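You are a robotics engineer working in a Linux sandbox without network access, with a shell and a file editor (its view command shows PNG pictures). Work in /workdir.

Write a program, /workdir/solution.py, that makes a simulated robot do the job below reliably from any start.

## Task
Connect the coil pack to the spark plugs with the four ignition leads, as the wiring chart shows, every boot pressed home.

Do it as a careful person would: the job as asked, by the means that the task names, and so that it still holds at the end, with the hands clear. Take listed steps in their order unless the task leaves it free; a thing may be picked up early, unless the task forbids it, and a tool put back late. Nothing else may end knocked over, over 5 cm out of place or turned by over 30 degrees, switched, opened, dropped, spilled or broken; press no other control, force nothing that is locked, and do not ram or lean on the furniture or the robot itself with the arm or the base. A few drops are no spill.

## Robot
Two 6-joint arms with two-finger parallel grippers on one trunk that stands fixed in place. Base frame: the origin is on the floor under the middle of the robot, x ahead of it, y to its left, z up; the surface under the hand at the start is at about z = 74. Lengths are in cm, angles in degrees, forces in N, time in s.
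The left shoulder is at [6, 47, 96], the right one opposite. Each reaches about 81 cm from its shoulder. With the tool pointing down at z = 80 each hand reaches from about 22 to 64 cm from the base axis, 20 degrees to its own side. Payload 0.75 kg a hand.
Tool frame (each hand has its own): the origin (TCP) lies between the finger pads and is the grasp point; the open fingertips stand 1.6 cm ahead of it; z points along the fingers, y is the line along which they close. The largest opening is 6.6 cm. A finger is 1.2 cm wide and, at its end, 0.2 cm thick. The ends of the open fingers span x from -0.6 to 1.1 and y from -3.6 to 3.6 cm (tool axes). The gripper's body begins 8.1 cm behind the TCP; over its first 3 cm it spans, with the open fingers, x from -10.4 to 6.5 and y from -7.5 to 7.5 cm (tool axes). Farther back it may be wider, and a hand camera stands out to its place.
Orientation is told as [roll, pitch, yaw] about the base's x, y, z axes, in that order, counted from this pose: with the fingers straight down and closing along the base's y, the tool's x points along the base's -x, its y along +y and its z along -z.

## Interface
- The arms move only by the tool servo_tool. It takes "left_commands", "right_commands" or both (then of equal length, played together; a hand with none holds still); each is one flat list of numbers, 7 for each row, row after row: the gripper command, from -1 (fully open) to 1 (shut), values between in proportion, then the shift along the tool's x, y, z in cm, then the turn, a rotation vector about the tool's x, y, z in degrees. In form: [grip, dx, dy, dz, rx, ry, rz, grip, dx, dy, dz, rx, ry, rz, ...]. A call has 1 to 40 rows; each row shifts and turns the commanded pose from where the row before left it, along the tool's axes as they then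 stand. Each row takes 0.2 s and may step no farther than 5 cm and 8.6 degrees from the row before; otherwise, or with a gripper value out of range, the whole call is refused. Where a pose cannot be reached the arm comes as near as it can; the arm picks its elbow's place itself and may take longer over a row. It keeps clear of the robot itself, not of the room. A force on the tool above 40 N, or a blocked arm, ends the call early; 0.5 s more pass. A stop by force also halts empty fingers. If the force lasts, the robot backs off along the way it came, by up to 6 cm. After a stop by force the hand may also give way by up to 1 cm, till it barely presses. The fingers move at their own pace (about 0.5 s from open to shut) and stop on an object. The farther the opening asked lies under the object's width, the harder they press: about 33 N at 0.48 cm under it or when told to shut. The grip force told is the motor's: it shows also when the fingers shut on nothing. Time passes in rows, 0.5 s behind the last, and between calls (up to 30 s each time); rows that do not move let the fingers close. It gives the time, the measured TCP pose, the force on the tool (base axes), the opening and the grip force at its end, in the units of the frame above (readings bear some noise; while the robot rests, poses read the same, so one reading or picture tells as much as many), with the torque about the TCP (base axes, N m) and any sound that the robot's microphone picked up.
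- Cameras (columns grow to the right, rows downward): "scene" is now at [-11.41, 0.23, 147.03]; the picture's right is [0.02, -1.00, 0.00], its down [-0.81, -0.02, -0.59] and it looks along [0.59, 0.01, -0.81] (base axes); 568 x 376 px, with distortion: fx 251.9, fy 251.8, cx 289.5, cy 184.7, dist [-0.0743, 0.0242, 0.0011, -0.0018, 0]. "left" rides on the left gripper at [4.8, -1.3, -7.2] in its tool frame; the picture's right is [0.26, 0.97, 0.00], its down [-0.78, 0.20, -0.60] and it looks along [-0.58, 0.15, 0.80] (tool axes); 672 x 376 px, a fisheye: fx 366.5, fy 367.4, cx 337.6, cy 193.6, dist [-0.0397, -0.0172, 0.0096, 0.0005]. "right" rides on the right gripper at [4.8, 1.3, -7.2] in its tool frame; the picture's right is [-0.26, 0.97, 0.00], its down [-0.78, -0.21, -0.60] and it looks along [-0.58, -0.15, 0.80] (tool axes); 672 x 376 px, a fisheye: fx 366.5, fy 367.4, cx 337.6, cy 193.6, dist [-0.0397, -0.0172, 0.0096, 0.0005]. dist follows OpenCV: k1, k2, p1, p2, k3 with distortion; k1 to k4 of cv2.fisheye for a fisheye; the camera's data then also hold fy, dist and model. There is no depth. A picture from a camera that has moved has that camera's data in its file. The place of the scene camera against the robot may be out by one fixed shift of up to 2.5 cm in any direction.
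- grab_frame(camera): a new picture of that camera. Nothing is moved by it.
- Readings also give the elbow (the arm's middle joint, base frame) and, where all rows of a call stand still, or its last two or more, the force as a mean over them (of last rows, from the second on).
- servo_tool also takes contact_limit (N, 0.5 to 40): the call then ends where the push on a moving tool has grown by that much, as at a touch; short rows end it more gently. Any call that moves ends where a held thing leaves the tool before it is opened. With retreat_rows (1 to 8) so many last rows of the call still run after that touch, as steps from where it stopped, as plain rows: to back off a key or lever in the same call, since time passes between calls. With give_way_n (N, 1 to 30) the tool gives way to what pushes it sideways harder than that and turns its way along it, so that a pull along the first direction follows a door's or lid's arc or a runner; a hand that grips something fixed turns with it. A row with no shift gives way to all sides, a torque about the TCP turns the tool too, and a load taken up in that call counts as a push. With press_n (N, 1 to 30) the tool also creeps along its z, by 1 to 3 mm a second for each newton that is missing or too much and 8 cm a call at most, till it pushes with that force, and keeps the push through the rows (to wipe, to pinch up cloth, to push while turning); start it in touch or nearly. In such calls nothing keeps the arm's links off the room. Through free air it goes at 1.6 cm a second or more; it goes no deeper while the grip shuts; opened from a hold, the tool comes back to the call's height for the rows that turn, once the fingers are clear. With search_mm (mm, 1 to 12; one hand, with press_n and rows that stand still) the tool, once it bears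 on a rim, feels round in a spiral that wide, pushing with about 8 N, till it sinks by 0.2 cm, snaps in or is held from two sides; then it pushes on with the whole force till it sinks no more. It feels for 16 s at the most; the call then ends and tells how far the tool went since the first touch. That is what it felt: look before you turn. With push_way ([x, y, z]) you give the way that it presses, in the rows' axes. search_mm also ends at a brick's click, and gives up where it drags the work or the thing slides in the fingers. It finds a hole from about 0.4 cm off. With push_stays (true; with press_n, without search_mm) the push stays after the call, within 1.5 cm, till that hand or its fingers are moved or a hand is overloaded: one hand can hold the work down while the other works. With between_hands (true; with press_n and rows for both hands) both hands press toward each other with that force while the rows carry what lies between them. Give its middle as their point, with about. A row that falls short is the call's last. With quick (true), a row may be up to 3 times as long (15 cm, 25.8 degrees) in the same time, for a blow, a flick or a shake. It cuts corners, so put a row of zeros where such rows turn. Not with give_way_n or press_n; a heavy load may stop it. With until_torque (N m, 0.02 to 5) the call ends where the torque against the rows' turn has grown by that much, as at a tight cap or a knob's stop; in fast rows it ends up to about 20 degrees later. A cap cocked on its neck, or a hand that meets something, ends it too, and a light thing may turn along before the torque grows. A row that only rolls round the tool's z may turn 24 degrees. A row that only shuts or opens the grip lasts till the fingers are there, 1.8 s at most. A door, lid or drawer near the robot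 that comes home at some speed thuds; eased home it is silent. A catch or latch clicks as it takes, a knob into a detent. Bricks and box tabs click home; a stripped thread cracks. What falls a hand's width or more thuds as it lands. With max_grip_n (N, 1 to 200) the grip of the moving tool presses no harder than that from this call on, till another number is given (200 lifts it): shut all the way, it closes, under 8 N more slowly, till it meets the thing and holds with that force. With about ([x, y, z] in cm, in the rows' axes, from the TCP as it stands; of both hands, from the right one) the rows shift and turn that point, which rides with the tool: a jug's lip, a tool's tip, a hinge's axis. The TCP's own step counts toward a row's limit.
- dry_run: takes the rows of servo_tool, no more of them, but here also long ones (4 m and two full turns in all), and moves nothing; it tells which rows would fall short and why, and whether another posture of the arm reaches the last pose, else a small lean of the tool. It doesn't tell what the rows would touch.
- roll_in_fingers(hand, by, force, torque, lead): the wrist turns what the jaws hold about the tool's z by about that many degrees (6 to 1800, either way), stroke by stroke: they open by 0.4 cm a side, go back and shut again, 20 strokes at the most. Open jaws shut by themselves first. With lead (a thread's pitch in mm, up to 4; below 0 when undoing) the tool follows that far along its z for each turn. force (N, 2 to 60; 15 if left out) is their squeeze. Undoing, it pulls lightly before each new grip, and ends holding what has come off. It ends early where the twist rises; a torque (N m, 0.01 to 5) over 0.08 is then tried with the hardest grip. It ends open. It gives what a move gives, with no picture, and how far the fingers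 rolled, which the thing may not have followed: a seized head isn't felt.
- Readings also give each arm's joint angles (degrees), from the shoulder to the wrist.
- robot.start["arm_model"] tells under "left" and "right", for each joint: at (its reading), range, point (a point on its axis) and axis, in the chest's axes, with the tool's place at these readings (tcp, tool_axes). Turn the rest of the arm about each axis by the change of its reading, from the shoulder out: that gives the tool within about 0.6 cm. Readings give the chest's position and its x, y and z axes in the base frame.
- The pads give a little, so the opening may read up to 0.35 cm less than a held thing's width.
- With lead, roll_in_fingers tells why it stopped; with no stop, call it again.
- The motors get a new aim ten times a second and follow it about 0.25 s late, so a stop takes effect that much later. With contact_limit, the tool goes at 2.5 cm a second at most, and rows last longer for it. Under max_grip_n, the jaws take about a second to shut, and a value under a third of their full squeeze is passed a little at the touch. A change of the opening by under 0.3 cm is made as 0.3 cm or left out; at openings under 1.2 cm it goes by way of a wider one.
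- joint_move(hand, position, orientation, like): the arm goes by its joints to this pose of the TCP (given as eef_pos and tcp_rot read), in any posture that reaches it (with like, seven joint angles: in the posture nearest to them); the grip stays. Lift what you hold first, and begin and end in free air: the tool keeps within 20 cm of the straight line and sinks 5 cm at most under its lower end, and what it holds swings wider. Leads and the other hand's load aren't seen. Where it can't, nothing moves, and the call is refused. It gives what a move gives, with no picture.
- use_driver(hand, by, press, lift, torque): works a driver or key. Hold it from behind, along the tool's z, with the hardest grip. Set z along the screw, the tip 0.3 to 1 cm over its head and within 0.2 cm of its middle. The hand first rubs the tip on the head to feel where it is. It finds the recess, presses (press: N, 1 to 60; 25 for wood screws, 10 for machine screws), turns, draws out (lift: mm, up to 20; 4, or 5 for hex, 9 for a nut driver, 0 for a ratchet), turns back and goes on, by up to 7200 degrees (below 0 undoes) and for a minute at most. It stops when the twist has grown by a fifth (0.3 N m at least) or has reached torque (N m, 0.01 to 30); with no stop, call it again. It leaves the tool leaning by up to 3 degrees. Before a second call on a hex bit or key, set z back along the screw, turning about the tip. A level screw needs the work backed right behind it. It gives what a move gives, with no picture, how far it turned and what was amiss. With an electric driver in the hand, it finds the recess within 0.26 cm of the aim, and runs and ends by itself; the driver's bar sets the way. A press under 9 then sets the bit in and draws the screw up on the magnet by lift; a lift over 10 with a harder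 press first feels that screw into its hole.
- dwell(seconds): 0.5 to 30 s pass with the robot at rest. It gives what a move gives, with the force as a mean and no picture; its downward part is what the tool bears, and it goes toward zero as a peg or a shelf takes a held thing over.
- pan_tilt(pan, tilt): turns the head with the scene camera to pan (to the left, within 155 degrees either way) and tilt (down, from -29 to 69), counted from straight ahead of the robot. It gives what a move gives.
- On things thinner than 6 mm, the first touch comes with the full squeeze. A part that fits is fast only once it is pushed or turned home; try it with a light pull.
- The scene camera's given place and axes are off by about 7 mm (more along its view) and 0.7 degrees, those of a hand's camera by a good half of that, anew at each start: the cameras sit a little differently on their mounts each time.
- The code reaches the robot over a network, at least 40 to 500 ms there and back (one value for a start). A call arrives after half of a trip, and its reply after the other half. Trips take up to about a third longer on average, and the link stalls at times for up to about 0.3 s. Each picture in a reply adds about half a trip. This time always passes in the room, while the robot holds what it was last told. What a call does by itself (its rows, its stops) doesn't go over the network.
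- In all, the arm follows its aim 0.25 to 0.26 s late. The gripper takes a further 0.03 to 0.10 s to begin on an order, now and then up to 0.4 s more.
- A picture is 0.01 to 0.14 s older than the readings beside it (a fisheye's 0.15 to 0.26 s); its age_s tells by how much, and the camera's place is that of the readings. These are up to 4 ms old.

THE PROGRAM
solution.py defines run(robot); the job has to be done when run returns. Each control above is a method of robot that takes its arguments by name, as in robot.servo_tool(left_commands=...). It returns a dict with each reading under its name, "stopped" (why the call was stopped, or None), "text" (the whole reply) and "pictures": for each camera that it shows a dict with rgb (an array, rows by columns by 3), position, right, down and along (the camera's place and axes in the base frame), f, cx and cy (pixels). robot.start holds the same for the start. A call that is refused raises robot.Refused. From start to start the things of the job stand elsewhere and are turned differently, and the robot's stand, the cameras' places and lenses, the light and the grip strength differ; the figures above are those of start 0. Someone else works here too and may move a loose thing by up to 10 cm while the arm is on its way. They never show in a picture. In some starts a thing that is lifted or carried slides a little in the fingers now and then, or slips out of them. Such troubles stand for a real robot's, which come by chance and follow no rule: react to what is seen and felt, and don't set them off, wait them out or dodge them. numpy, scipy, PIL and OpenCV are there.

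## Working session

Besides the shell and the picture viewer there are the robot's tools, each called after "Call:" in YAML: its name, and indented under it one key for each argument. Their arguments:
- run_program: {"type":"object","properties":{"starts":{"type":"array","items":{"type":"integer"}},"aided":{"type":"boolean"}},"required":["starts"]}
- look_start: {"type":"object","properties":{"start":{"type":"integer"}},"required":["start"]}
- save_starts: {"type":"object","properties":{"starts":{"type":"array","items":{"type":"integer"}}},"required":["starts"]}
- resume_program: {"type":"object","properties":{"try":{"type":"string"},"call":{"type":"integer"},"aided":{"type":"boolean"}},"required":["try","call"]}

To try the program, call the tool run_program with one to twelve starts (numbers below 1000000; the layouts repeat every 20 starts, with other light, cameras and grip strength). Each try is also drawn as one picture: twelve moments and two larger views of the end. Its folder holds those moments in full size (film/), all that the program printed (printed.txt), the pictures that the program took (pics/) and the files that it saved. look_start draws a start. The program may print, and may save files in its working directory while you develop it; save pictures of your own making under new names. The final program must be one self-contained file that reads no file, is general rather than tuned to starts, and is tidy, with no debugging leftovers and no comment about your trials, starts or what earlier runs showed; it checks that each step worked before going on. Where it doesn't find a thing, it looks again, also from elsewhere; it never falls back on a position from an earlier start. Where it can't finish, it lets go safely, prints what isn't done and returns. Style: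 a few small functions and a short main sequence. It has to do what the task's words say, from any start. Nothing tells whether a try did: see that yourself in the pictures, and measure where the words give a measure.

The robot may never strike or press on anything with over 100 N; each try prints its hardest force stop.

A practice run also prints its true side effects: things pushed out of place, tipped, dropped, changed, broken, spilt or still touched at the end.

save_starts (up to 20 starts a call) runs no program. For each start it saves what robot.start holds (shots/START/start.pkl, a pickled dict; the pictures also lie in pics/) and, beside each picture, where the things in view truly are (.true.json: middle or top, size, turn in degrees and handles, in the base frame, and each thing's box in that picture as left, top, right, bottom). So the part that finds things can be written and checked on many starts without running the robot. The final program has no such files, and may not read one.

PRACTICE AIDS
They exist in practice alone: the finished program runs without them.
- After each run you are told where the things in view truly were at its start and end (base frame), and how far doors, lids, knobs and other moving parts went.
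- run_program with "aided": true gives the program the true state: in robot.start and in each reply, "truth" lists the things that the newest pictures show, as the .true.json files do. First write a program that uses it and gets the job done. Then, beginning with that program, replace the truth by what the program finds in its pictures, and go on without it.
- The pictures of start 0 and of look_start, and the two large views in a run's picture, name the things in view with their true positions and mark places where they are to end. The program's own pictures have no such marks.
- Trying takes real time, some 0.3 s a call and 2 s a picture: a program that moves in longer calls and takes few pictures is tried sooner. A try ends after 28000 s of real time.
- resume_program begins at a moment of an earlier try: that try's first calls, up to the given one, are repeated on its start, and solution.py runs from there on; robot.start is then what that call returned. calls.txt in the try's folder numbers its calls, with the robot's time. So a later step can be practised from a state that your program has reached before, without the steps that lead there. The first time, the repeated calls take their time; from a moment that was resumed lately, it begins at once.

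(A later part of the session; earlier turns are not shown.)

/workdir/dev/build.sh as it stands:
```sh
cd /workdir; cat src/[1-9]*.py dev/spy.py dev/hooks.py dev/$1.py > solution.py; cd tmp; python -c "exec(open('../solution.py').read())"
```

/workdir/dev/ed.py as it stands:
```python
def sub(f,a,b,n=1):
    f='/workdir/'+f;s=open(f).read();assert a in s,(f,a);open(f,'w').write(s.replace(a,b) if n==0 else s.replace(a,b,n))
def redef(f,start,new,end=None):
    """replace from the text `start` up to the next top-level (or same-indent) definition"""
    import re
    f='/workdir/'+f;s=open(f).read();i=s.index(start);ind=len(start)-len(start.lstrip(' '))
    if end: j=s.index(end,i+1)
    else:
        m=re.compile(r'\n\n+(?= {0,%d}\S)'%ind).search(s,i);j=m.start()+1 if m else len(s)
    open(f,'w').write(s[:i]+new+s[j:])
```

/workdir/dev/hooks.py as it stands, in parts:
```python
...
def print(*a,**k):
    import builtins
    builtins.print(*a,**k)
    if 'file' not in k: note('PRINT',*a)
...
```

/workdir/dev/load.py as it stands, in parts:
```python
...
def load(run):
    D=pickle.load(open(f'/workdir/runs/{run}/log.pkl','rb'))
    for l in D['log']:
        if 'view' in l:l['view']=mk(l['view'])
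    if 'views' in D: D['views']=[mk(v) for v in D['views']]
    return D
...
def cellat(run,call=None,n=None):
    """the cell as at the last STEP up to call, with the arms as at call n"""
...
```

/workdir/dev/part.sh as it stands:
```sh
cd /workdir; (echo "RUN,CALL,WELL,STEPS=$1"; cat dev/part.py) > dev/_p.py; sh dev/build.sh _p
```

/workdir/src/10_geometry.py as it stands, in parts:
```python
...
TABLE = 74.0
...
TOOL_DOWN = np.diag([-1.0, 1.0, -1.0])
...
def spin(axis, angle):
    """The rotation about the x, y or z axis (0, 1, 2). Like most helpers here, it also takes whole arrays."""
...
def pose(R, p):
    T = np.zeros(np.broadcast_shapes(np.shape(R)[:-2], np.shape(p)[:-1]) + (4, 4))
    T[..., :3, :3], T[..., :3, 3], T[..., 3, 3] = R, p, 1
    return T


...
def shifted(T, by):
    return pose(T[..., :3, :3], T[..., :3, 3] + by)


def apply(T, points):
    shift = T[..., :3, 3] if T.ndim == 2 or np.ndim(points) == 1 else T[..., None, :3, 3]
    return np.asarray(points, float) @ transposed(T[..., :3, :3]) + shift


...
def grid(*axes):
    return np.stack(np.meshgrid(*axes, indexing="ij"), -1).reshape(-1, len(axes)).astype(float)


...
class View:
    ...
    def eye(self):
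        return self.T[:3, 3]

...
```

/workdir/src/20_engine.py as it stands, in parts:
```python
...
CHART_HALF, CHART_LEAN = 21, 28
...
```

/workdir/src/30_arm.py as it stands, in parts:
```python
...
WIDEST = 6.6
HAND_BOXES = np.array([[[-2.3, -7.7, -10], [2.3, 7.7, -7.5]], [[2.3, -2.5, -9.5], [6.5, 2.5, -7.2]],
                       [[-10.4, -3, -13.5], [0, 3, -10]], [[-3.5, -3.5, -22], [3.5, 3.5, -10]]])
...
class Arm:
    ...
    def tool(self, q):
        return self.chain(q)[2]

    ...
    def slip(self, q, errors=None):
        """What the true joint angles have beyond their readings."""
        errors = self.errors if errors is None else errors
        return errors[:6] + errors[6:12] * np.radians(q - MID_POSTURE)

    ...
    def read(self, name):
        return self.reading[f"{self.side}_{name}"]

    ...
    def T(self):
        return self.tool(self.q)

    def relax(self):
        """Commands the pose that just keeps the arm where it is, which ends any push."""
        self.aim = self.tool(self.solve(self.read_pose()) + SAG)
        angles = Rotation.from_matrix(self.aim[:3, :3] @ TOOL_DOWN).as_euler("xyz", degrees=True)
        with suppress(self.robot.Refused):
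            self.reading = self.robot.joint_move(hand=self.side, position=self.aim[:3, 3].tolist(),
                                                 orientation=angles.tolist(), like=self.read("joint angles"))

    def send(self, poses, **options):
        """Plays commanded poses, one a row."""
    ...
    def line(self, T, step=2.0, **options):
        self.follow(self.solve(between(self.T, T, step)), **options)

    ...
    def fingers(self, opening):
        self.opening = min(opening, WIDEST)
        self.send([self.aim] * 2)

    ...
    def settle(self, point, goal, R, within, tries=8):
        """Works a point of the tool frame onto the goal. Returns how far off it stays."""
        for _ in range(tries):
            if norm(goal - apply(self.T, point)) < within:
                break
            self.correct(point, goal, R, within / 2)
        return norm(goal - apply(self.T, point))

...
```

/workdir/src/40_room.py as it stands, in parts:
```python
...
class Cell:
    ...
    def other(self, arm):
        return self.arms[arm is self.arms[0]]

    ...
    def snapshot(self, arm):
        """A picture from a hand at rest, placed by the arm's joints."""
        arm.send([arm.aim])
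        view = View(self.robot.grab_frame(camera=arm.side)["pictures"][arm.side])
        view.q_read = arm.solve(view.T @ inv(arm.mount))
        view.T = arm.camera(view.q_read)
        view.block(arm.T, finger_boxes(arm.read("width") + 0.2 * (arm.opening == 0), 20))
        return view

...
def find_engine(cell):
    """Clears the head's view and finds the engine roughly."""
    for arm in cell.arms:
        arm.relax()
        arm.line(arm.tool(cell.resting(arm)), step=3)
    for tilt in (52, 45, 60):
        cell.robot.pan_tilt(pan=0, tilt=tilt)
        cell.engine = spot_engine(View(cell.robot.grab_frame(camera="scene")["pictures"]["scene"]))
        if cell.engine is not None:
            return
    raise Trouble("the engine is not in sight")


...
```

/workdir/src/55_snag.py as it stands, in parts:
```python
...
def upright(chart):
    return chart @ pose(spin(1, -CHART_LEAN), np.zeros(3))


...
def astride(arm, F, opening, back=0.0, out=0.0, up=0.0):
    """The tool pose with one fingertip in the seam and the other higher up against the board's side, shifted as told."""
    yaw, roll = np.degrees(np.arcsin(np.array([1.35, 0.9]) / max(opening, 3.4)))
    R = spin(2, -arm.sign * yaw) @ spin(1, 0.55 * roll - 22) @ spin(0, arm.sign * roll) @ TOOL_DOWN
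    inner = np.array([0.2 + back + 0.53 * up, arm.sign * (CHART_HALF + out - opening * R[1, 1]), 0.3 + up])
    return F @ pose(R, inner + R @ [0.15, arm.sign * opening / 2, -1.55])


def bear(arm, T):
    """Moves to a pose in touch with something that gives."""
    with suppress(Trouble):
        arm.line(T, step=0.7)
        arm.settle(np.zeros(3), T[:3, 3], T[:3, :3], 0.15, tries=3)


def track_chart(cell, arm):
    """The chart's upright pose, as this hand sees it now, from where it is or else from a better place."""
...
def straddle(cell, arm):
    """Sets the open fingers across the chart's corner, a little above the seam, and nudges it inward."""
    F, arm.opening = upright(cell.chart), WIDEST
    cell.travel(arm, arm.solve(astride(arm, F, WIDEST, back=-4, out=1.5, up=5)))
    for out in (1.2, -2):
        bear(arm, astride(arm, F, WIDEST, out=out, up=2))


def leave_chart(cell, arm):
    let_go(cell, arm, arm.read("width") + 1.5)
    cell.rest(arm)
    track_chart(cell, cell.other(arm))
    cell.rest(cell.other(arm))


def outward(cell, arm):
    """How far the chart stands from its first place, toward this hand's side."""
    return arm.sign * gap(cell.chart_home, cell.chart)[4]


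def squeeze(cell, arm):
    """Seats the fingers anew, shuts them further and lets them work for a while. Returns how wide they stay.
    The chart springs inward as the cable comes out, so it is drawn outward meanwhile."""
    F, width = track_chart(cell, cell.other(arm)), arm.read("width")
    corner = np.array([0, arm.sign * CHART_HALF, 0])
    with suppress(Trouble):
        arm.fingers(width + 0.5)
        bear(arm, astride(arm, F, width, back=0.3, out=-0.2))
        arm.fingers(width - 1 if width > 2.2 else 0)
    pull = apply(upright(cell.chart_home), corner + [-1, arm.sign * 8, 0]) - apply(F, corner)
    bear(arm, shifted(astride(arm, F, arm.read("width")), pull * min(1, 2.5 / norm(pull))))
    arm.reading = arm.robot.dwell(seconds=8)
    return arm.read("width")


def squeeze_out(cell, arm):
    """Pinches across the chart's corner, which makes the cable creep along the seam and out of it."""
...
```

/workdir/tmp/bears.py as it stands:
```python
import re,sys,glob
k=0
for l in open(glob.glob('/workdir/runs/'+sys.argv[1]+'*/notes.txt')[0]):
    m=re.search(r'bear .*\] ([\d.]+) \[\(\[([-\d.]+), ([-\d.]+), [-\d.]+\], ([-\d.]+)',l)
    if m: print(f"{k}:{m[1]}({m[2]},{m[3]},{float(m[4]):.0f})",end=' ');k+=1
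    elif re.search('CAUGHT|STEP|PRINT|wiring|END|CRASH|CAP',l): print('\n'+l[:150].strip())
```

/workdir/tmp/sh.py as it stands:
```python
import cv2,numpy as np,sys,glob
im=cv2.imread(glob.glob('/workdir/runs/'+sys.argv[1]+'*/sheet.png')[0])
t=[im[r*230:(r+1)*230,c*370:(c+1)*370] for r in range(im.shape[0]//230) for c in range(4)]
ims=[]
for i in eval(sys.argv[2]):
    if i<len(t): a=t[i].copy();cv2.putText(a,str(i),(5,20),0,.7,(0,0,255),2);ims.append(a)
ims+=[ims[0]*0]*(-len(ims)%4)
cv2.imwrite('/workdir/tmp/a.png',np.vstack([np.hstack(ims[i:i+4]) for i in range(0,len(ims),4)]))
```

```bash
cd /workdir; grep -v in_hole runs/063_start4/notes.txt | tail -22 | cut -c1-230; python tmp/sh.py 063 "range(12)"
```

```text
#205 t0 c1 STEP 3 False ['2', 'D']
#236 t525 c24  survey 10 [black [ 29.  -41.5  75.2] [-1.    0.1   0.01] s0.80 -> grey [ 32.  -46.6  74.7] [-1.    0.1  -0.01] s0.61 n37 top75] False
#236 t525 c24  survey 10 [black [ 41.  -27.5  75.1] [-1.    0.05 -0.01] s0.76 -> None n37 top76] False
#245 t546 c26  CAUGHT
#251 t562 c27  bear [-0.15 -0.29 -0.39] [14.3, 4.7, -4.0] 6.61 [([74.7, -15.2, 87.5], -97.0, 1)]
#256 t567 c27  bear [-0.1   0.03 -0.44] [15.0, 4.4, -5.2] 6.61 [([75.4, -13.2, 87.6], -98.0, 2)]
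#261 t576 c28  track 15 [ 66.12 -11.86] -6.4 [([75.4, -13.2, 87.6], -98.0, 2)]
#267 t583 c28  bear [-0.18  0.6  -0.21] [-2.6, 2.3, 16.1] 6.57 [([76.6, -12.5, 87.4], -98.0, 1)]
#272 t591 c28    call servo_tool {} {'stopped': 'stopped in row 1 (right hand): the held thing left the tool; the commanded pose is now the measured one'} 
#274 t592 c28  bear [-0.18 -0.27 -0.16] [2.5, 0.5, 4.5] 5.66 [([73.9, -15.0, 87.4], -92.0, 1)]
#277 t603 c28  track 16 [ 64.37 -14.35] -1.0 [([73.9, -15.1, 87.4], -92.0, 1)]
#283 t610 c28  bear [-0.05  0.25 -0.15] [10.9, 5.6, 1.6] 6.08 [([74.5, -14.4, 87.3], -91.0, 0)]
#289 t618 c28  bear [-0.23  0.26 -0.13] [-1.1, 0.6, -1.8] 5.02 [([72.7, -16.4, 87.3], -91.0, 0)]
#291 t628 c28    call servo_tool {} {'stopped': 'stopped in row 1 (right hand): the held thing left the tool; the commanded pose is now the measured one'} 
#292 t629 c28 PRINT Setback: the left arm was stopped (stopped in row 1 (right hand): the held thing left the tool; the commanded pose is now the measured one)
#301 t651 c29 END ['2', 'D']
```

View /workdir/tmp/a.png

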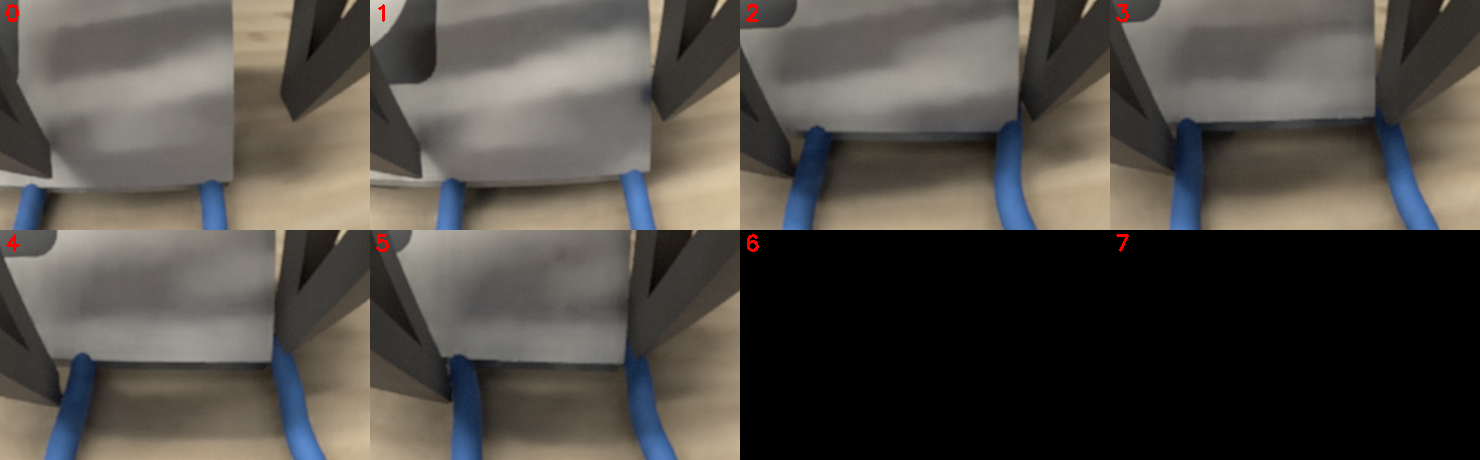

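```bash
cd /workdir; cat > tmp/e.py <<'E'
exec(open('dev/ed.py').read())
sub('src/40_room.py','''        arm.send([arm.aim])
''','''        with suppress(Trouble):
            arm.send([arm.aim])
''')
sub('src/55_snag.py','''    with suppress(Trouble):
        arm.fingers(width + 0.5)
        bear(arm, astride(arm, F, width, back=0.3, out=-0.2))
        arm.fingers(width - 1 if width > 2.2 else 0)
''','''    arm.relax()
    bear(arm, astride(arm, F, width, back=0.3, out=-0.2), width + 0.5)
''')
sub('src/55_snag.py','''    bear(arm, shifted(astride(arm, F, arm.read("width")), pull * min(1, 2.5 / norm(pull))))
''','''    bear(arm, shifted(astride(arm, F, width), pull * min(1, 2.5 / norm(pull))), width - 1 if width > 2.2 else 0)
''')
redef('src/55_snag.py','def bear','''def bear(arm, T, opening=WIDEST):
    """Sets the fingers and moves to a pose in touch with something that gives."""
    with suppress(Trouble):
        arm.fingers(opening)
    with suppress(Trouble):
        arm.line(T, step=0.7)
        arm.settle(np.zeros(3), T[:3, 3], T[:3, :3], 0.15, tries=3)
''')
E
python tmp/e.py; sh dev/part.sh "'035_start4',205,'3',1"
```

```text
(no output)
```

Call:
resume_program:
  try: "035_start4"
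  call: 205
  aided: true

```text
start 4: the program ran to its end; ended at 782 s after 170 calls; force stops 2, the hardest at 40 N; side effects: none; picture: runs/064_start4/film.png
truly, at the start (base frame, cm): blue ignition lead middle [57.9, 30.0, 74.6]; long black boot middle [44.9, 33.8, 75.3], turned -96.0 degrees; short grey boot middle [46.3, 28.8, 74.8], turned -96.0 degrees; blue ignition lead middle [59.2, 18.0, 74.6]; long black boot middle [45.9, 20.8, 75.3], turned -92.0 degrees; short grey boot middle [47.6, 16.0, 74.8], turned -92.0 degrees; blue ignition lead middle [57.4, -31.1, 74.8]; long black boot middle [44.3, -27.9, 75.3], turned -94.0 degrees; short grey boot middle [45.8, -32.8, 74.8], turned -93.0 degrees; blue ignition lead middle [45.3, -45.7, 74.6]; long black boot middle [32.3, -42.1, 75.3], turned -95.0 degrees; short grey boot middle [33.7, -47.0, 74.8], turned -95.0 degrees
truly, at the end (base frame, cm): blue ignition lead middle [46.9, -6.6, 92.4]; long black boot middle [53.0, -1.5, 80.2], turned -120.0 degrees; short grey boot middle [40.5, -10.4, 80.8], turned -118.0 degrees; blue ignition lead middle [59.2, 18.0, 74.6]; long black boot middle [45.9, 20.8, 75.3], turned -92.0 degrees; short grey boot middle [47.6, 16.0, 74.8], turned -92.0 degrees; blue ignition lead middle [70.1, -46.4, 75.0]; long black boot middle [57.8, -51.0, 75.2], turned -70.0 degrees; short grey boot middle [60.4, -52.5, 74.8], turned -65.0 degrees; blue ignition lead middle [45.3, -45.7, 74.6]; long black boot middle [32.3, -42.1, 75.3], turned -95.0 degrees; short grey boot middle [33.7, -47.0, 74.9], turned -95.0 degrees
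```

```bash
cd /workdir; grep -v in_hole runs/064_start4/notes.txt | tail -n +5 | cut -c1-170; python tmp/sh.py 064 "range(16)"
```

```text
#250 t555 c25  bear [ 0.03  0.02 -0.09] [-10.7, -2.7, 0.6] 6.61 [([74.8, -15.1, 87.5], -97.0, 1)]
#256 t562 c25  bear [-0.09  0.01 -0.17] [6.2, 2.4, -5.6] 6.61 [([75.7, -13.3, 87.6], -98.0, 2)]
#261 t571 c26  track 15 [ 66.32 -12.  ] -6.5 [([75.6, -13.3, 87.5], -98.0, 2)]
#268 t579 c26  bear [-0.2   0.58 -0.18] [11.4, 6.8, 1.8] 6.61 [([75.5, -12.1, 87.4], -92.0, 1)]
#274 t586 c26  bear [-0.35  0.39 -0.23] [-16.3, -1.4, 5.6] 5.62 [([73.6, -14.5, 87.4], -91.0, 1)]
#280 t603 c27  track 17 [ 64.3  -14.07] -0.4 [([73.7, -14.5, 87.4], -90.0, 1)]
#287 t612 c28  bear [ 0.22  0.4  -0.14] [14.3, 7.0, 1.0] 6.12 [([74.8, -14.1, 87.5], -88.0, 1)]
#293 t619 c28  bear [-0.13 -0.1  -0.08] [-2.8, 1.1, -2.6] 4.64 [([72.8, -17.8, 87.6], -87.0, 2)]
#299 t636 c29  track 19 [ 63.61 -18.37] 4.3 [([72.8, -18.1, 87.4], -86.0, 1)]
#306 t645 c29  bear [-0.06 -0.09 -0.15] [8.3, 0.8, 0.9] 5.13 [([74.1, -19.7, 87.4], -81.0, 1)]
#312 t652 c29  bear [ 0.03 -0.12  0.11] [-4.6, 0.5, -2.1] 3.61 [([73.8, -21.8, 87.6], -80.0, 2)]
#318 t671 c31  track 21 [ 64.88 -23.45] 10.6 [([73.9, -22.0, 87.5], -79.0, 1)]
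#325 t681 c31  bear [-0.2   1.47 -0.19] [8.7, 5.6, 2.9] 4.14 [([76.6, -24.3, 87.4], -72.0, 1)]
#331 t688 c31  bear [-0.11  0.13 -0.14] [-4.4, -0.6, -2.8] 2.66 [([76.7, -26.3, 87.4], -70.0, 1)]
#334 t698 c31  track 22 [ 67.83 -29.19] 20.6 [([76.7, -26.3, 87.4], -70.0, 1)]
#337 t705 c31    call servo_tool {} {'stopped': 'stopped in row 11 (right hand): the force on the tool passed its limit at 40 N (the readings are from after the stop); th
#339 t706 c31  bear [-4.53  3.93 -0.26] [15.0, 0.8, 4.4] 3.15 [([77.7, -26.2, 87.5], -70.0, 1)]
#341 t710 c31    call servo_tool {} {'stopped': 'stopped in row 6 (right hand): the force on the tool passed its limit at 40 N (the readings are from after the stop); the
#343 t711 c31  bear [-1.8   3.26 -0.44] [11.4, 1.0, 5.7] 1.67 [([77.8, -26.0, 87.5], -70.0, 1)]
#346 t721 c32  track 23 [ 68.7 -28.9] 20.6 [([77.7, -26.1, 87.4], -70.0, 0)]
#349 t726 c32    call servo_tool {} {} ['right hand out of reach, approached as far as the arm can: row 3 (row 3: joint 2 at its end (1 is at the shoulder); short by 0.4 
#351 t728 c32  bear [-4.8   4.01 -0.27] [-19.1, -1.2, 5.3] 2.17 [([77.8, -26.0, 87.4], -70.0, 1)]
#353 t731 c32    call servo_tool {} {} ['right hand out of reach, approached as far as the arm can: row 4 (row 4: joint 2 at its end (1 is at the shoulder); short by 0.7 
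#355 t732 c32  bear [-2.36  3.64 -0.46] [14.7, 1.0, 5.8] 0.57 [([78.0, -26.0, 87.8], -70.0, 2)]
#358 t743 c32  track 24 [ 69.98 -29.42] 21.2 [([78.0, -26.0, 87.8], -70.0, 2)]
#361 t748 c32    call servo_tool {} {} ['right hand out of reach, approached as far as the arm can: row 1 (row 1: joint 2 at its end (1 is at the shoulder); short by 1.0 
#363 t749 c32  bear [-6.44  5.13 -0.25] [16.3, 1.1, 5.8] 1.06 [([78.0, -26.3, 87.6], -70.0, 2)]
#365 t752 c32    call servo_tool {} {} ['right hand out of reach, approached as far as the arm can: row 2 (row 2: joint 2 at its end (1 is at the shoulder); short by 0.9 
#367 t753 c32  bear [-4.01  4.61 -0.3 ] [14.9, 1.5, 5.6] 0.57 [([78.0, -26.4, 87.6], -70.0, 2)]
#374 t775 c32  track 25 [ 69.37 -29.57] 20.8 []
#375 t782 c33 END ['2', 'D']
```

View /workdir/tmp/a.png

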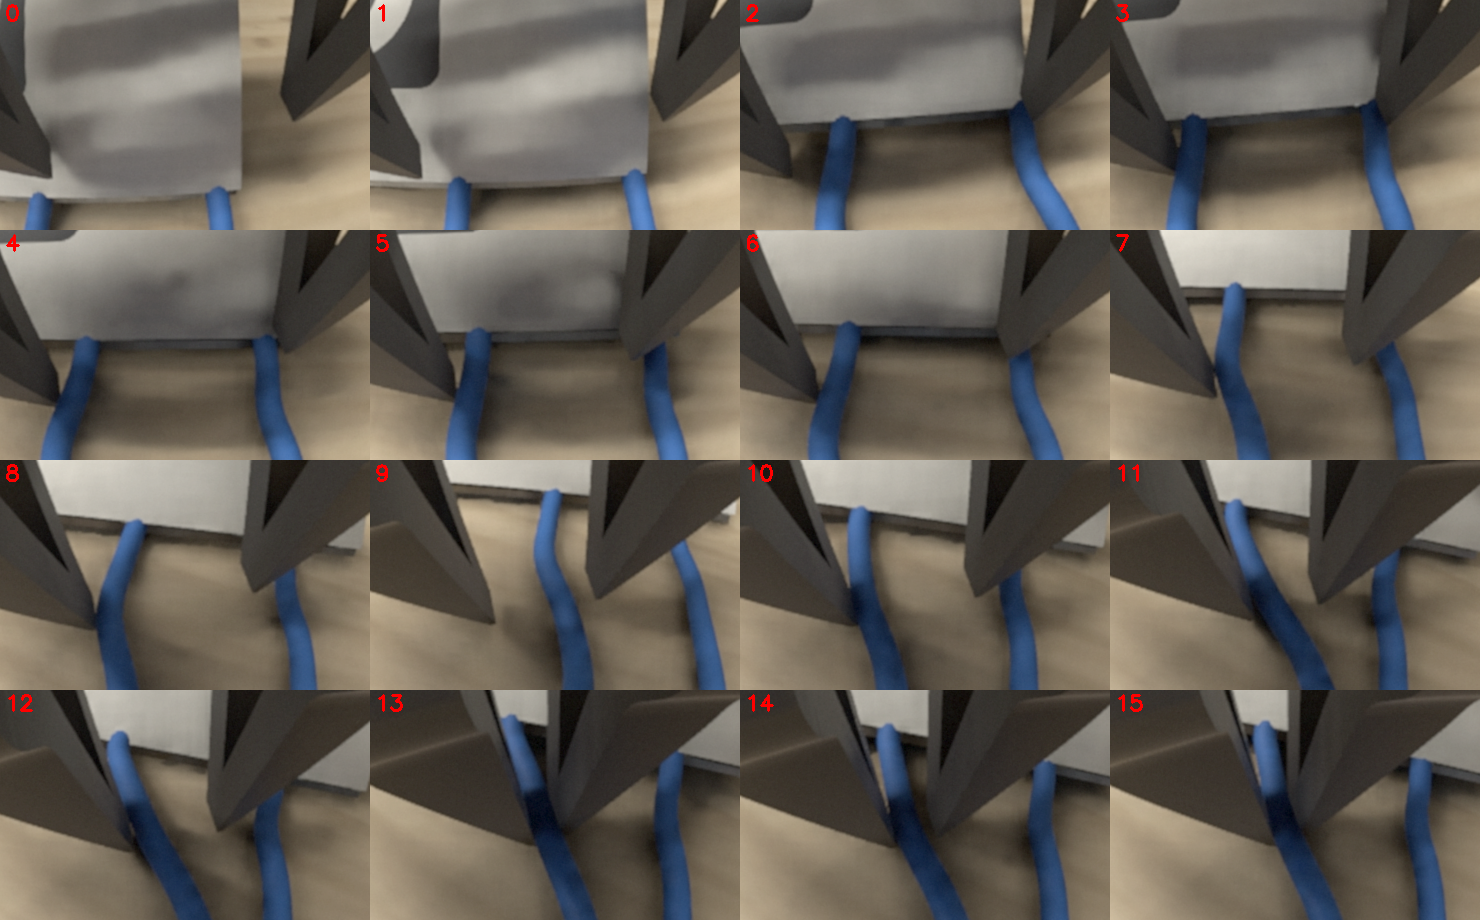

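```bash
cd /workdir; cat > tmp/ov2.py <<'E'
exec(open('/workdir/dev/load.py').read())
import json,re
for run,N in (('064_start4',12),('063_start4',6),('062_start4',14),('051_start4',10),('056_start4',6)):
  cell,D=cellat('035_start4',205);arm=cell.arms[1];D=load(run)
  B=[l for l in open(f'/workdir/runs/{run}/notes.txt') if ' bear ' in l]
  print(run)
  for i,b in enumerate(B[:N]):
    n=int(b.split()[0][1:]);s=[s for s in D['sent'] if s['side']=='right' and s['n']<=n][-1];qr=s['read'];T=arm.tool(qr+arm.slip(qr))
    m=re.search(r'\] ([\d.]+) \[\(\[([-\d.]+), ([-\d.]+), ([-\d.]+)\], ([-\d.]+), (\d+)',b);w,x,y,z,yaw,tilt=map(float,m.groups())
    F=pose(spin(2,yaw+90),[x,y,TABLE])@pose(np.eye(3),[-9.9,0,0]);C=F@pose(spin(1,28),np.zeros(3))
    tips=apply(inv(C)@T,[[-.15,w/2,1.55],[-.15,-w/2,1.55]])
    out=[]
    for lo,hi in HAND_BOXES:
        P=apply(inv(C)@T,grid(*zip(lo,hi)));out.append(P[P[:,0].argmax()])
    print(i,w,'tilt',tilt,z,'tips',tips[:,0],'body',out[0],'rear',out[2], 'wrist',out[3][0].round(1))
E
python tmp/ov2.py
```

```text
064_start4
0 6.61 tilt 1.0 87.5 tips [-0.44 -0.04] body [ -4.83 -25.14  11.95] rear [ -1.33 -18.96  18.55] wrist -6.1
1 6.61 tilt 2.0 87.6 tips [-0.82 -0.32] body [ -5.08 -24.    11.75] rear [ -1.71 -17.69  18.29] wrist -6.4
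2 6.61 tilt 1.0 87.4 tips [-0.2  -0.07] body [ -5.05 -23.75   9.45] rear [ -1.35 -17.88  16.22] wrist -6.1
3 5.62 tilt 1.0 87.4 tips [-0.07 -0.07] body [ -4.99 -23.71   9.47] rear [ -1.08 -17.93  16.2 ] wrist -5.9
4 6.12 tilt 1.0 87.5 tips [-0.54 -0.1 ] body [ -4.93 -23.53   9.77] rear [ -1.59 -17.07  16.18] wrist -6.2
5 4.64 tilt 2.0 87.6 tips [-0.73 -0.51] body [ -5.23 -22.4    9.7 ] rear [ -1.59 -16.11  16.11] wrist -6.4
6 5.13 tilt 1.0 87.4 tips [-1.12 -0.89] body [ -5.53 -21.58   9.68] rear [ -1.79 -15.09  15.83] wrist -6.6
7 3.61 tilt 2.0 87.6 tips [-3.16 -3.05] body [ -7.74 -20.28   8.81] rear [ -3.91 -13.88  15.  ] wrist -8.8
8 4.14 tilt 1.0 87.4 tips [-2.28 -1.97] body [ -6.36 -18.35   9.56] rear [ -2.7  -11.27  15.08] wrist -7.6
9 2.66 tilt 1.0 87.4 tips [-4.55 -4.49] body [ -9.06 -16.17   8.19] rear [-5.03 -9.47 13.92] wrist -10.0
10 3.15 tilt 1.0 87.5 tips [-5.34 -5.28] body [ -9.92 -15.87   8.12] rear [-5.94 -9.16 13.87] wrist -10.9
11 1.67 tilt 1.0 87.5 tips [-2.44 -2.18] body [ -5.8  -18.7    9.32] rear [ -2.48 -11.23  14.53] wrist -7.3
063_start4
0 6.61 tilt 1.0 87.5 tips [-0.34  0.02] body [ -4.76 -25.25  11.73] rear [ -1.22 -19.02  18.26] wrist -6.0
1 6.61 tilt 2.0 87.6 tips [-0.43  0.06] body [ -4.66 -24.03  11.66] rear [ -1.24 -17.74  18.18] wrist -5.9
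2 6.57 tilt 1.0 87.4 tips [-0.02  0.74] body [ -3.9  -24.21  10.07] rear [ -0.79 -17.63  16.47] wrist -5.4
3 5.66 tilt 1.0 87.4 tips [-0.37 -0.13] body [ -4.92 -23.06   9.77] rear [ -1.28 -16.8   16.22] wrist -6.1
4 6.08 tilt 0.0 87.3 tips [0.08 0.72] body [ -3.88 -24.19  10.31] rear [ -0.67 -17.51  16.55] wrist -5.3
5 5.02 tilt 0.0 87.3 tips [0.06 0.61] body [ -3.87 -24.35  10.43] rear [ -0.64 -17.56  16.54] wrist -5.3
062_start4
0 6.61 tilt 1.0 87.5 tips [-0.37  0.03] body [ -4.55 -25.12  12.88] rear [ -0.84 -18.83  19.26] wrist -5.7
1 6.61 tilt 2.0 87.6 tips [-0.57 -0.18] body [ -4.83 -23.82  12.88] rear [ -1.2  -17.57  19.35] wrist -6.0
2 6.54 tilt 1.0 87.4 tips [-0.38 -0.05] body [ -4.84 -23.96  10.37] rear [ -1.26 -17.77  16.91] wrist -6.0
3 6.61 tilt 1.0 87.4 tips [-0.18  0.65] body [ -3.91 -23.98  10.78] rear [ -0.86 -17.29  17.09] wrist -5.5
4 6.61 tilt 1.0 87.4 tips [-0.43  0.28] body [ -4.34 -23.99  10.48] rear [ -1.15 -17.44  16.88] wrist -5.8
5 5.66 tilt 1.0 87.5 tips [-0.62 -0.14] body [ -4.69 -22.51  10.53] rear [ -1.24 -15.93  16.76] wrist -6.0
6 6.31 tilt 1.0 87.5 tips [-0.65 -0.34] body [ -5.02 -22.33   9.71] rear [ -1.32 -16.07  16.12] wrist -6.1
7 6.61 tilt 1.0 87.5 tips [-0.48 -0.43] body [ -5.26 -21.35   9.57] rear [ -1.31 -15.44  16.15] wrist -6.2
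8 5.32 tilt 2.0 87.6 tips [-0.44 -0.46] body [-5.04 -4.41  6.77] rear [-0.85 -7.59 14.91] wrist -5.9
9 5.85 tilt 2.0 87.6 tips [-0.39 -0.4 ] body [-5.06 -4.7   6.84] rear [-0.94 -7.85 15.03] wrist -5.9
10 4.37 tilt 3.0 87.7 tips [-0.66 -0.56] body [ -5.01 -18.1   10.09] rear [ -0.88 -11.62  16.  ] wrist -5.9
11 4.94 tilt 2.0 87.6 tips [-0.47 -0.39] body [ -4.87 -18.01  10.22] rear [ -0.7  -11.58  16.15] wrist -5.8
12 3.5 tilt 2.0 87.6 tips [-0.66 -0.44] body [ -4.63 -16.05  10.71] rear [-0.67 -8.9  15.92] wrist -5.7
13 4.07 tilt 2.0 87.6 tips [-0.72 -0.52] body [ -4.75 -15.15  10.71] rear [-0.69 -8.09 15.97] wrist -5.8
051_start4
0 6.61 tilt 2.0 87.6 tips [-0.66  0.73] body [ -3.68 -26.36  10.15] rear [ -1.36 -20.14  17.22] wrist -5.7
1 6.61 tilt 2.0 87.6 tips [-0.58  0.76] body [ -3.67 -25.26  10.24] rear [ -1.31 -19.13  17.36] wrist -5.6
2 6.61 tilt 1.0 87.4 tips [-0.44  0.9 ] body [ -3.57 -25.22   9.04] rear [ -1.24 -19.11  16.2 ] wrist -5.5
3 6.61 tilt 1.0 87.5 tips [-0.6   0.62] body [ -3.99 -25.12   8.86] rear [ -1.57 -19.1   16.07] wrist -5.9
4 6.61 tilt 1.0 87.5 tips [-0.28  0.86] body [ -3.73 -25.36   8.84] rear [ -1.17 -19.47  16.1 ] wrist -5.5
5 6.61 tilt 2.0 87.5 tips [-0.49  0.33] body [ -4.56 -25.24   8.52] rear [ -1.8  -19.65  15.94] wrist -6.2
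6 5.78 tilt 1.0 87.5 tips [-0.35  0.35] body [ -4.47 -25.56   8.47] rear [ -1.66 -20.01  15.9 ] wrist -6.1
7 5.55 tilt 1.0 87.6 tips [0.02 0.73] body [ -3.98 -25.88   8.8 ] rear [ -1.15 -20.23  16.15] wrist -5.6
8 5.4 tilt 1.0 87.5 tips [-0.03  0.67] body [ -4.11 -25.84   8.68] rear [ -1.37 -20.19  16.06] wrist -5.8
9 5.28 tilt 1.0 87.5 tips [-0.06  0.67] body [ -4.04 -26.01   8.68] rear [ -1.34 -20.34  16.07] wrist -5.7
056_start4
0 6.61 tilt 1.0 87.5 tips [-0.23  1.11] body [ -3.37 -26.61  12.63] rear [ -1.04 -20.53  19.81] wrist -5.3
1 6.61 tilt 2.0 87.6 tips [-0.64  0.72] body [ -3.65 -25.31  11.77] rear [ -1.23 -19.13  18.84] wrist -5.6
2 6.54 tilt 0.0 87.3 tips [-0.18  1.14] body [ -3.39 -25.61   9.45] rear [ -1.11 -19.55  16.66] wrist -5.4
3 6.61 tilt 1.0 87.4 tips [-0.17  1.46] body [ -2.9  -25.24   9.66] rear [ -0.94 -18.94  16.77] wrist -5.1
4 6.61 tilt 0.0 87.3 tips [-0.09  1.39] body [ -3.08 -25.23   9.55] rear [ -0.97 -19.03  16.69] wrist -5.1
5 5.66 tilt 0.0 87.4 tips [0.1 1.6] body [ -2.55 -25.69   9.88] rear [ -0.69 -19.29  16.91] wrist -4.8
```

```bash
cd /workdir; cat > tmp/e.py <<'E'
exec(open('dev/ed.py').read())
f='src/55_snag.py'
redef(f,'def astride','''def astride(arm, F, opening, back=0.0, out=0.0, up=0.0, swing=0.0):
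    """The tool pose with one fingertip in the seam and the other higher up against the board's side, shifted as told."""
    yaw, roll = np.degrees(np.arcsin([1.8 / max(opening, 3.6), 1.0 / max(opening, 4.2)]))
    R = spin(2, -arm.sign * (yaw + swing)) @ spin(1, -20) @ spin(0, arm.sign * roll) @ TOOL_DOWN
    inner = np.array([back + 0.53 * up, arm.sign * (CHART_HALF + out - opening * R[1, 1]), 0.45 + up])
    return F @ pose(R, inner + R @ [0.15, arm.sign * opening / 2, -1.55])
''')
redef(f,'def bear','''def bear(arm, T):
    """Moves to a pose in touch with something that gives."""
    with suppress(Trouble):
        arm.line(T, step=0.7)
        arm.settle(np.zeros(3), T[:3, 3], T[:3, :3], 0.15, tries=3)
''')
redef(f,'def squeeze(','''def squeeze(arm, F, back=0.0):
    """Shuts the fingers further and lets them work for a while. Returns how wide they stay."""
    width = arm.read("width")
    bear(arm, astride(arm, F, width, back))
    with suppress(Trouble):
        arm.fingers(width - 1.2 if width > 2.4 else 0)
    arm.reading = arm.robot.dwell(seconds=6)
    return arm.read("width")
''')
redef(f,'def squeeze_out','''def squeeze_out(cell, arm):
    """Pinches across the chart's corner, which makes the cable creep along the seam, and rocks it out at the end.
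    The chart springs inward as the cable comes out, so it is first drawn outward by the cable."""
    F, out, widths = upright(cell.chart), max(8 - outward(cell, arm), -2), []
    straddle(cell, arm)
    bear(arm, astride(arm, F, WIDEST, out=-2.3))
    bear(arm, astride(arm, F, WIDEST, out=out, swing=0.7 * (out + 2)))
    F = track_chart(cell, cell.other(arm))
    while len(widths) < 7 or widths[-1] < widths[-7] - 0.1:
        widths.append(squeeze(arm, F))
    for back in (-0.5, 0) * 3 if widths[-1] < 1.5 else ():
        squeeze(arm, F, back)
    leave_chart(cell, arm)
''')
E
python tmp/e.py; sh dev/part.sh "'035_start4',205,'3',2"
```

```text
(no output)
```

Call:
resume_program:
  try: "035_start4"
  call: 205
  aided: true

```text
start 4: the program ran to its end; ended at 1335 s after 432 calls; force stops 0; side effects: none; picture: runs/065_start4/film.png
truly, at the start (base frame, cm): blue ignition lead middle [57.9, 30.0, 74.6]; long black boot middle [44.9, 33.8, 75.3], turned -96.0 degrees; short grey boot middle [46.3, 28.8, 74.8], turned -96.0 degrees; blue ignition lead middle [59.2, 18.0, 74.6]; long black boot middle [45.9, 20.8, 75.3], turned -92.0 degrees; short grey boot middle [47.6, 16.0, 74.8], turned -92.0 degrees; blue ignition lead middle [57.4, -31.1, 74.8]; long black boot middle [44.3, -27.9, 75.3], turned -94.0 degrees; short grey boot middle [45.8, -32.8, 74.8], turned -93.0 degrees; blue ignition lead middle [45.3, -45.7, 74.6]; long black boot middle [32.3, -42.1, 75.3], turned -95.0 degrees; short grey boot middle [33.7, -47.0, 74.8], turned -95.0 degrees
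truly, at the end (base frame, cm): blue ignition lead middle [46.9, -6.6, 92.4]; long black boot middle [53.0, -1.5, 80.2], turned -120.0 degrees; short grey boot middle [40.5, -10.4, 80.8], turned -118.0 degrees; blue ignition lead middle [59.2, 18.0, 74.6]; long black boot middle [45.9, 20.8, 75.3], turned -92.0 degrees; short grey boot middle [47.6, 16.0, 74.8], turned -92.0 degrees; blue ignition lead middle [68.5, -46.1, 75.1]; long black boot middle [64.0, -57.8, 75.2], turned -18.0 degrees; short grey boot middle [66.5, -58.2, 74.9], turned -18.0 degrees; blue ignition lead middle [44.3, -50.9, 74.6]; long black boot middle [34.3, -41.8, 75.3], turned -123.0 degrees; short grey boot middle [33.4, -46.7, 74.9], turned -123.0 degrees
```

```bash
cd /workdir; python tmp/bears.py 065; grep -e track -e call runs/065_start4/notes.txt | cut -c1-170; python tmp/sh.py 065 "[1,2,3,4,5,6,7,8,10,12,15,18,22,26,30,34,38,42,46,50]"
```

```text
#205 t0 c1 STEP 3 False ['2', 'D']

#245 t543 c24  CAUGHT
0:6.61(74.5,-15.2,-97) 1:6.61(75.6,-13.3,-98) 2:6.61(75.5,-13.1,-98) 3:6.61(71.9,-21.8,-89) 4:6.61(73.3,-21.7,-86) 5:5.81(73.1,-21.4,-85) 6:5.62(73.0,-21.3,-85) 7:5.55(72.8,-21.0,-83) 8:5.21(72.5,-21.0,-84) 9:5.17(72.7,-21.0,-84) 10:5.02(73.5,-20.9,-84) 11:4.83(73.4,-21.0,-85) 12:3.95(73.6,-20.9,-87) 13:2.81(74.4,-22.9,-84) 14:1.6(74.6,-23.7,-83) 15:0.61(75.1,-24.8,-82) 16:0.61(75.1,-24.8,-82) 17:0.61(75.4,-24.6,-81) 18:0.61(75.2,-24.7,-82) 19:0.61(75.4,-24.8,-82) 20:0.61(75.5,-24.7,-81) 21:0.61(74.9,-25.3,-83) 22:0.61(75.4,-25.0,-83) 23:0.61(75.0,-25.4,-83) 24:0.61(75.5,-25.0,-83) 25:0.61(75.0,-25.3,-84) 26:0.61(75.7,-24.6,-84) 
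#437 t914 c30 STEP 3 False ['2', 'D']

#477 t1028 c50  CAUGHT
27:6.57(76.3,-24.3,-83) 28:6.57(76.7,-22.6,-84) 29:6.54(76.4,-22.6,-84) 30:6.57(76.4,-22.5,-83) 31:6.57(76.6,-22.2,-82) 32:5.51(76.3,-21.3,-81) 33:4.48(75.4,-20.5,-79) 34:3.57(75.6,-20.5,-79) 35:2.58(75.6,-20.4,-79) 36:1.56(75.2,-20.1,-79) 37:0.0(75.3,-20.6,-78) 38:0.0(75.2,-21.8,-78) 39:0.0(75.2,-22.5,-77) 40:0.0(75.2,-22.4,-77) 41:0.0(75.2,-22.4,-77) 42:0.0(75.2,-22.4,-77) 43:0.0(75.2,-22.7,-77) 44:0.0(75.1,-22.5,-77) 45:0.0(75.2,-22.7,-77) 46:0.0(75.2,-22.6,-77) 47:0.0(75.2,-22.7,-77) 48:0.0(75.2,-22.7,-77) 
#637 t1334 c55 END ['2', 'D']
#277 t598 c28  track 17 [ 63.75 -22.31] 2.0 [([72.4, -21.9, 87.8], -88.0, 3)]
#436 t909 c30  track 18 [ 66.74 -25.36] 6.9 []
#504 t1070 c52  track 33 [ 66.94 -23.27] 7.7 [([76.4, -22.5, 87.4], -83.0, 1)]
#636 t1329 c55  track 34 [ 65.82 -24.88] 12.8 [([74.9, -23.1, 87.5], -78.0, 1)]
```

View /workdir/tmp/a.png

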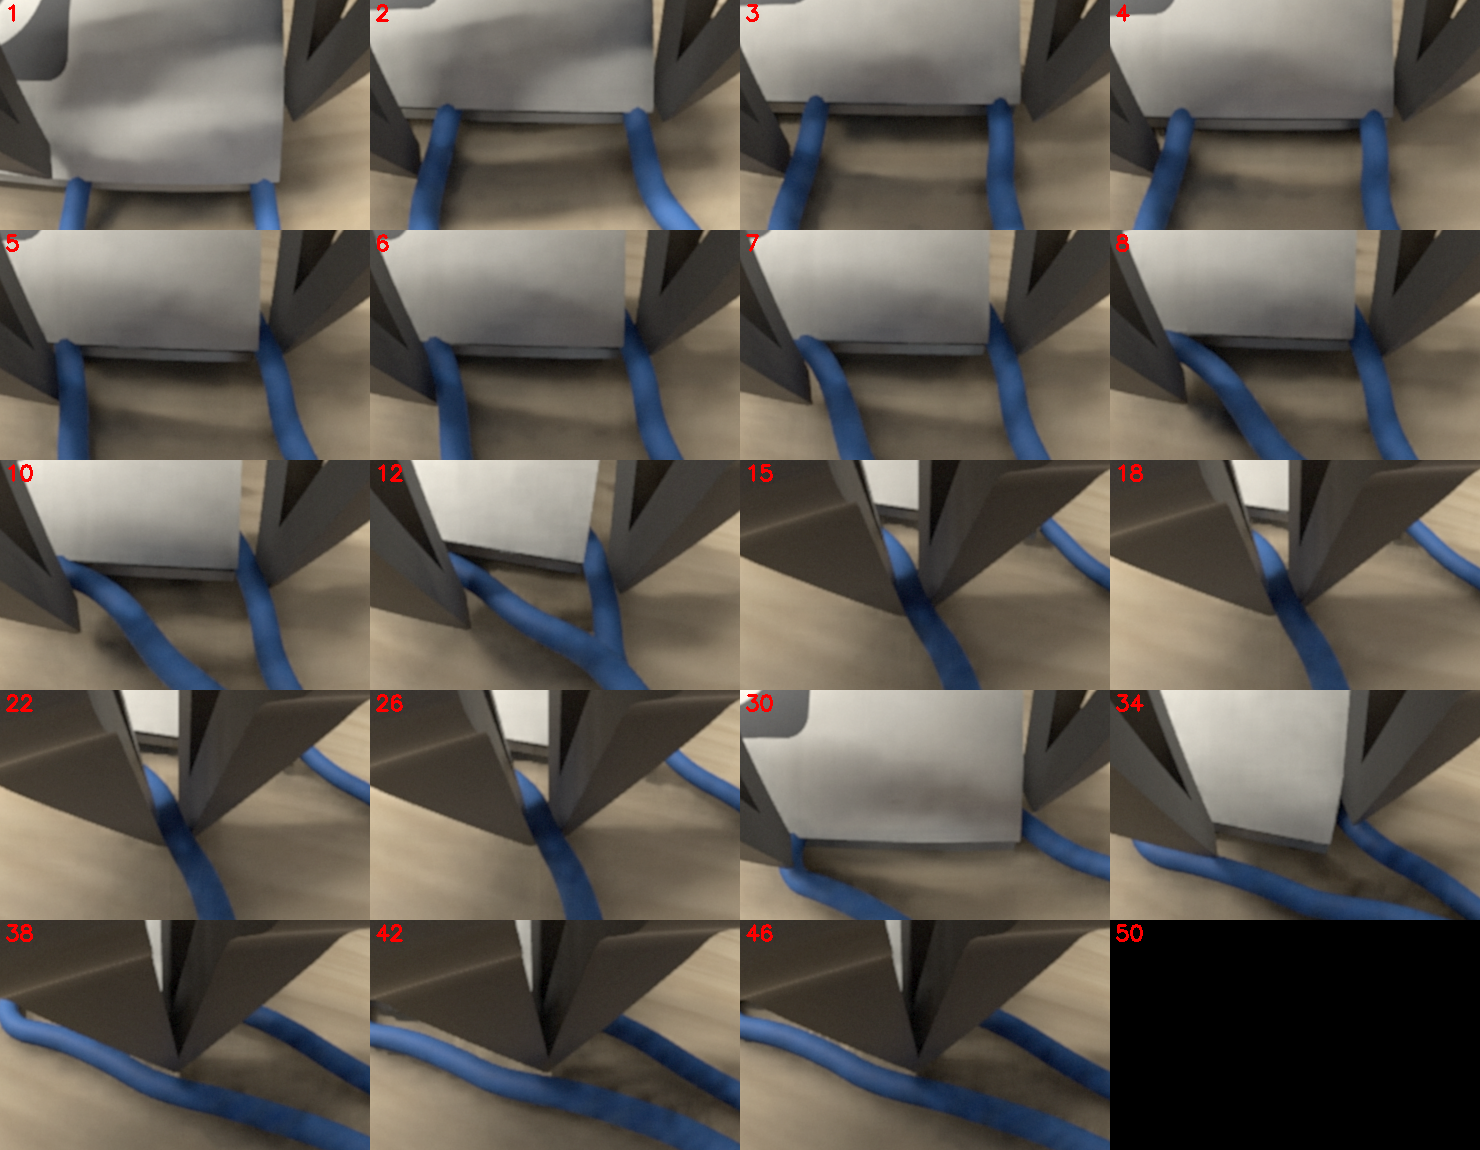

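```bash
cd /workdir; python tmp/bears.py 053 | cut -c1-700; python tmp/sh.py 053 "[5,6,8,9,10,11,12,13]"; cp tmp/a.png tmp/b.png; python tmp/sh.py 052 "[7,10,14,18,20,21,23,25]"; python -c "
import cv2,numpy as np
cv2.imwrite('/workdir/tmp/a.png',np.vstack([cv2.imread('/workdir/tmp/b.png'),cv2.imread('/workdir/tmp/a.png')]))"
```

```text
#205 t0 c1 STEP 3 False ['2', 'D']

#245 t539 c24  CAUGHT
0:6.61(74.7,-15.2,-97) 1:6.61(74.9,-15.1,-97) 2:6.61(74.8,-15.0,-97) 3:6.61(73.9,-17.3,-95) 4:6.61(73.2,-19.7,-92) 5:6.61(72.2,-22.3,-90) 6:5.51(71.4,-22.0,-87) 7:4.86(70.8,-22.0,-85) 8:4.71(70.6,-21.9,-86) 9:4.56(70.7,-22.0,-86) 10:4.48(70.6,-22.0,-86) 11:3.76(70.7,-21.6,-86) 12:3.57(70.7,-22.3,-85) 13:2.74(70.8,-22.6,-85) 14:1.94(70.4,-22.3,-86) 15:1.37(70.8,-23.9,-85) 16:1.33(70.7,-23.9,-85) 17:1.33(70.6,-23.8,-86) 18:1.29(70.7,-23.8,-85) 19:1.29(70.7,-23.9,-85) 20:1.06(70.9,-23.8,-85) 21:1.03(70.8,-24.5,-85) 22:1.03(70.8,-24.5,-85) 23:1.03(70.8,-24.6,-85) 24:1.03(70.9,-24.2,-85) 25:0.99(71.0,-24.7,-85) 26:0.99(70.9,-25.0,-85) 27:0.99(71.6,-25.2,-85) 28:0.99(71.4,-24.9,-85) 29:0.99(71.0,-
#501 t997 c31 wiring {'1': 'B', '2': 'D', '3': 'C', '4': 'A'} 16 engine [53.04 -4.75] chart [ 62.49 -25.59] 4.0

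#501 t997 c31 END ['2', 'D']
```

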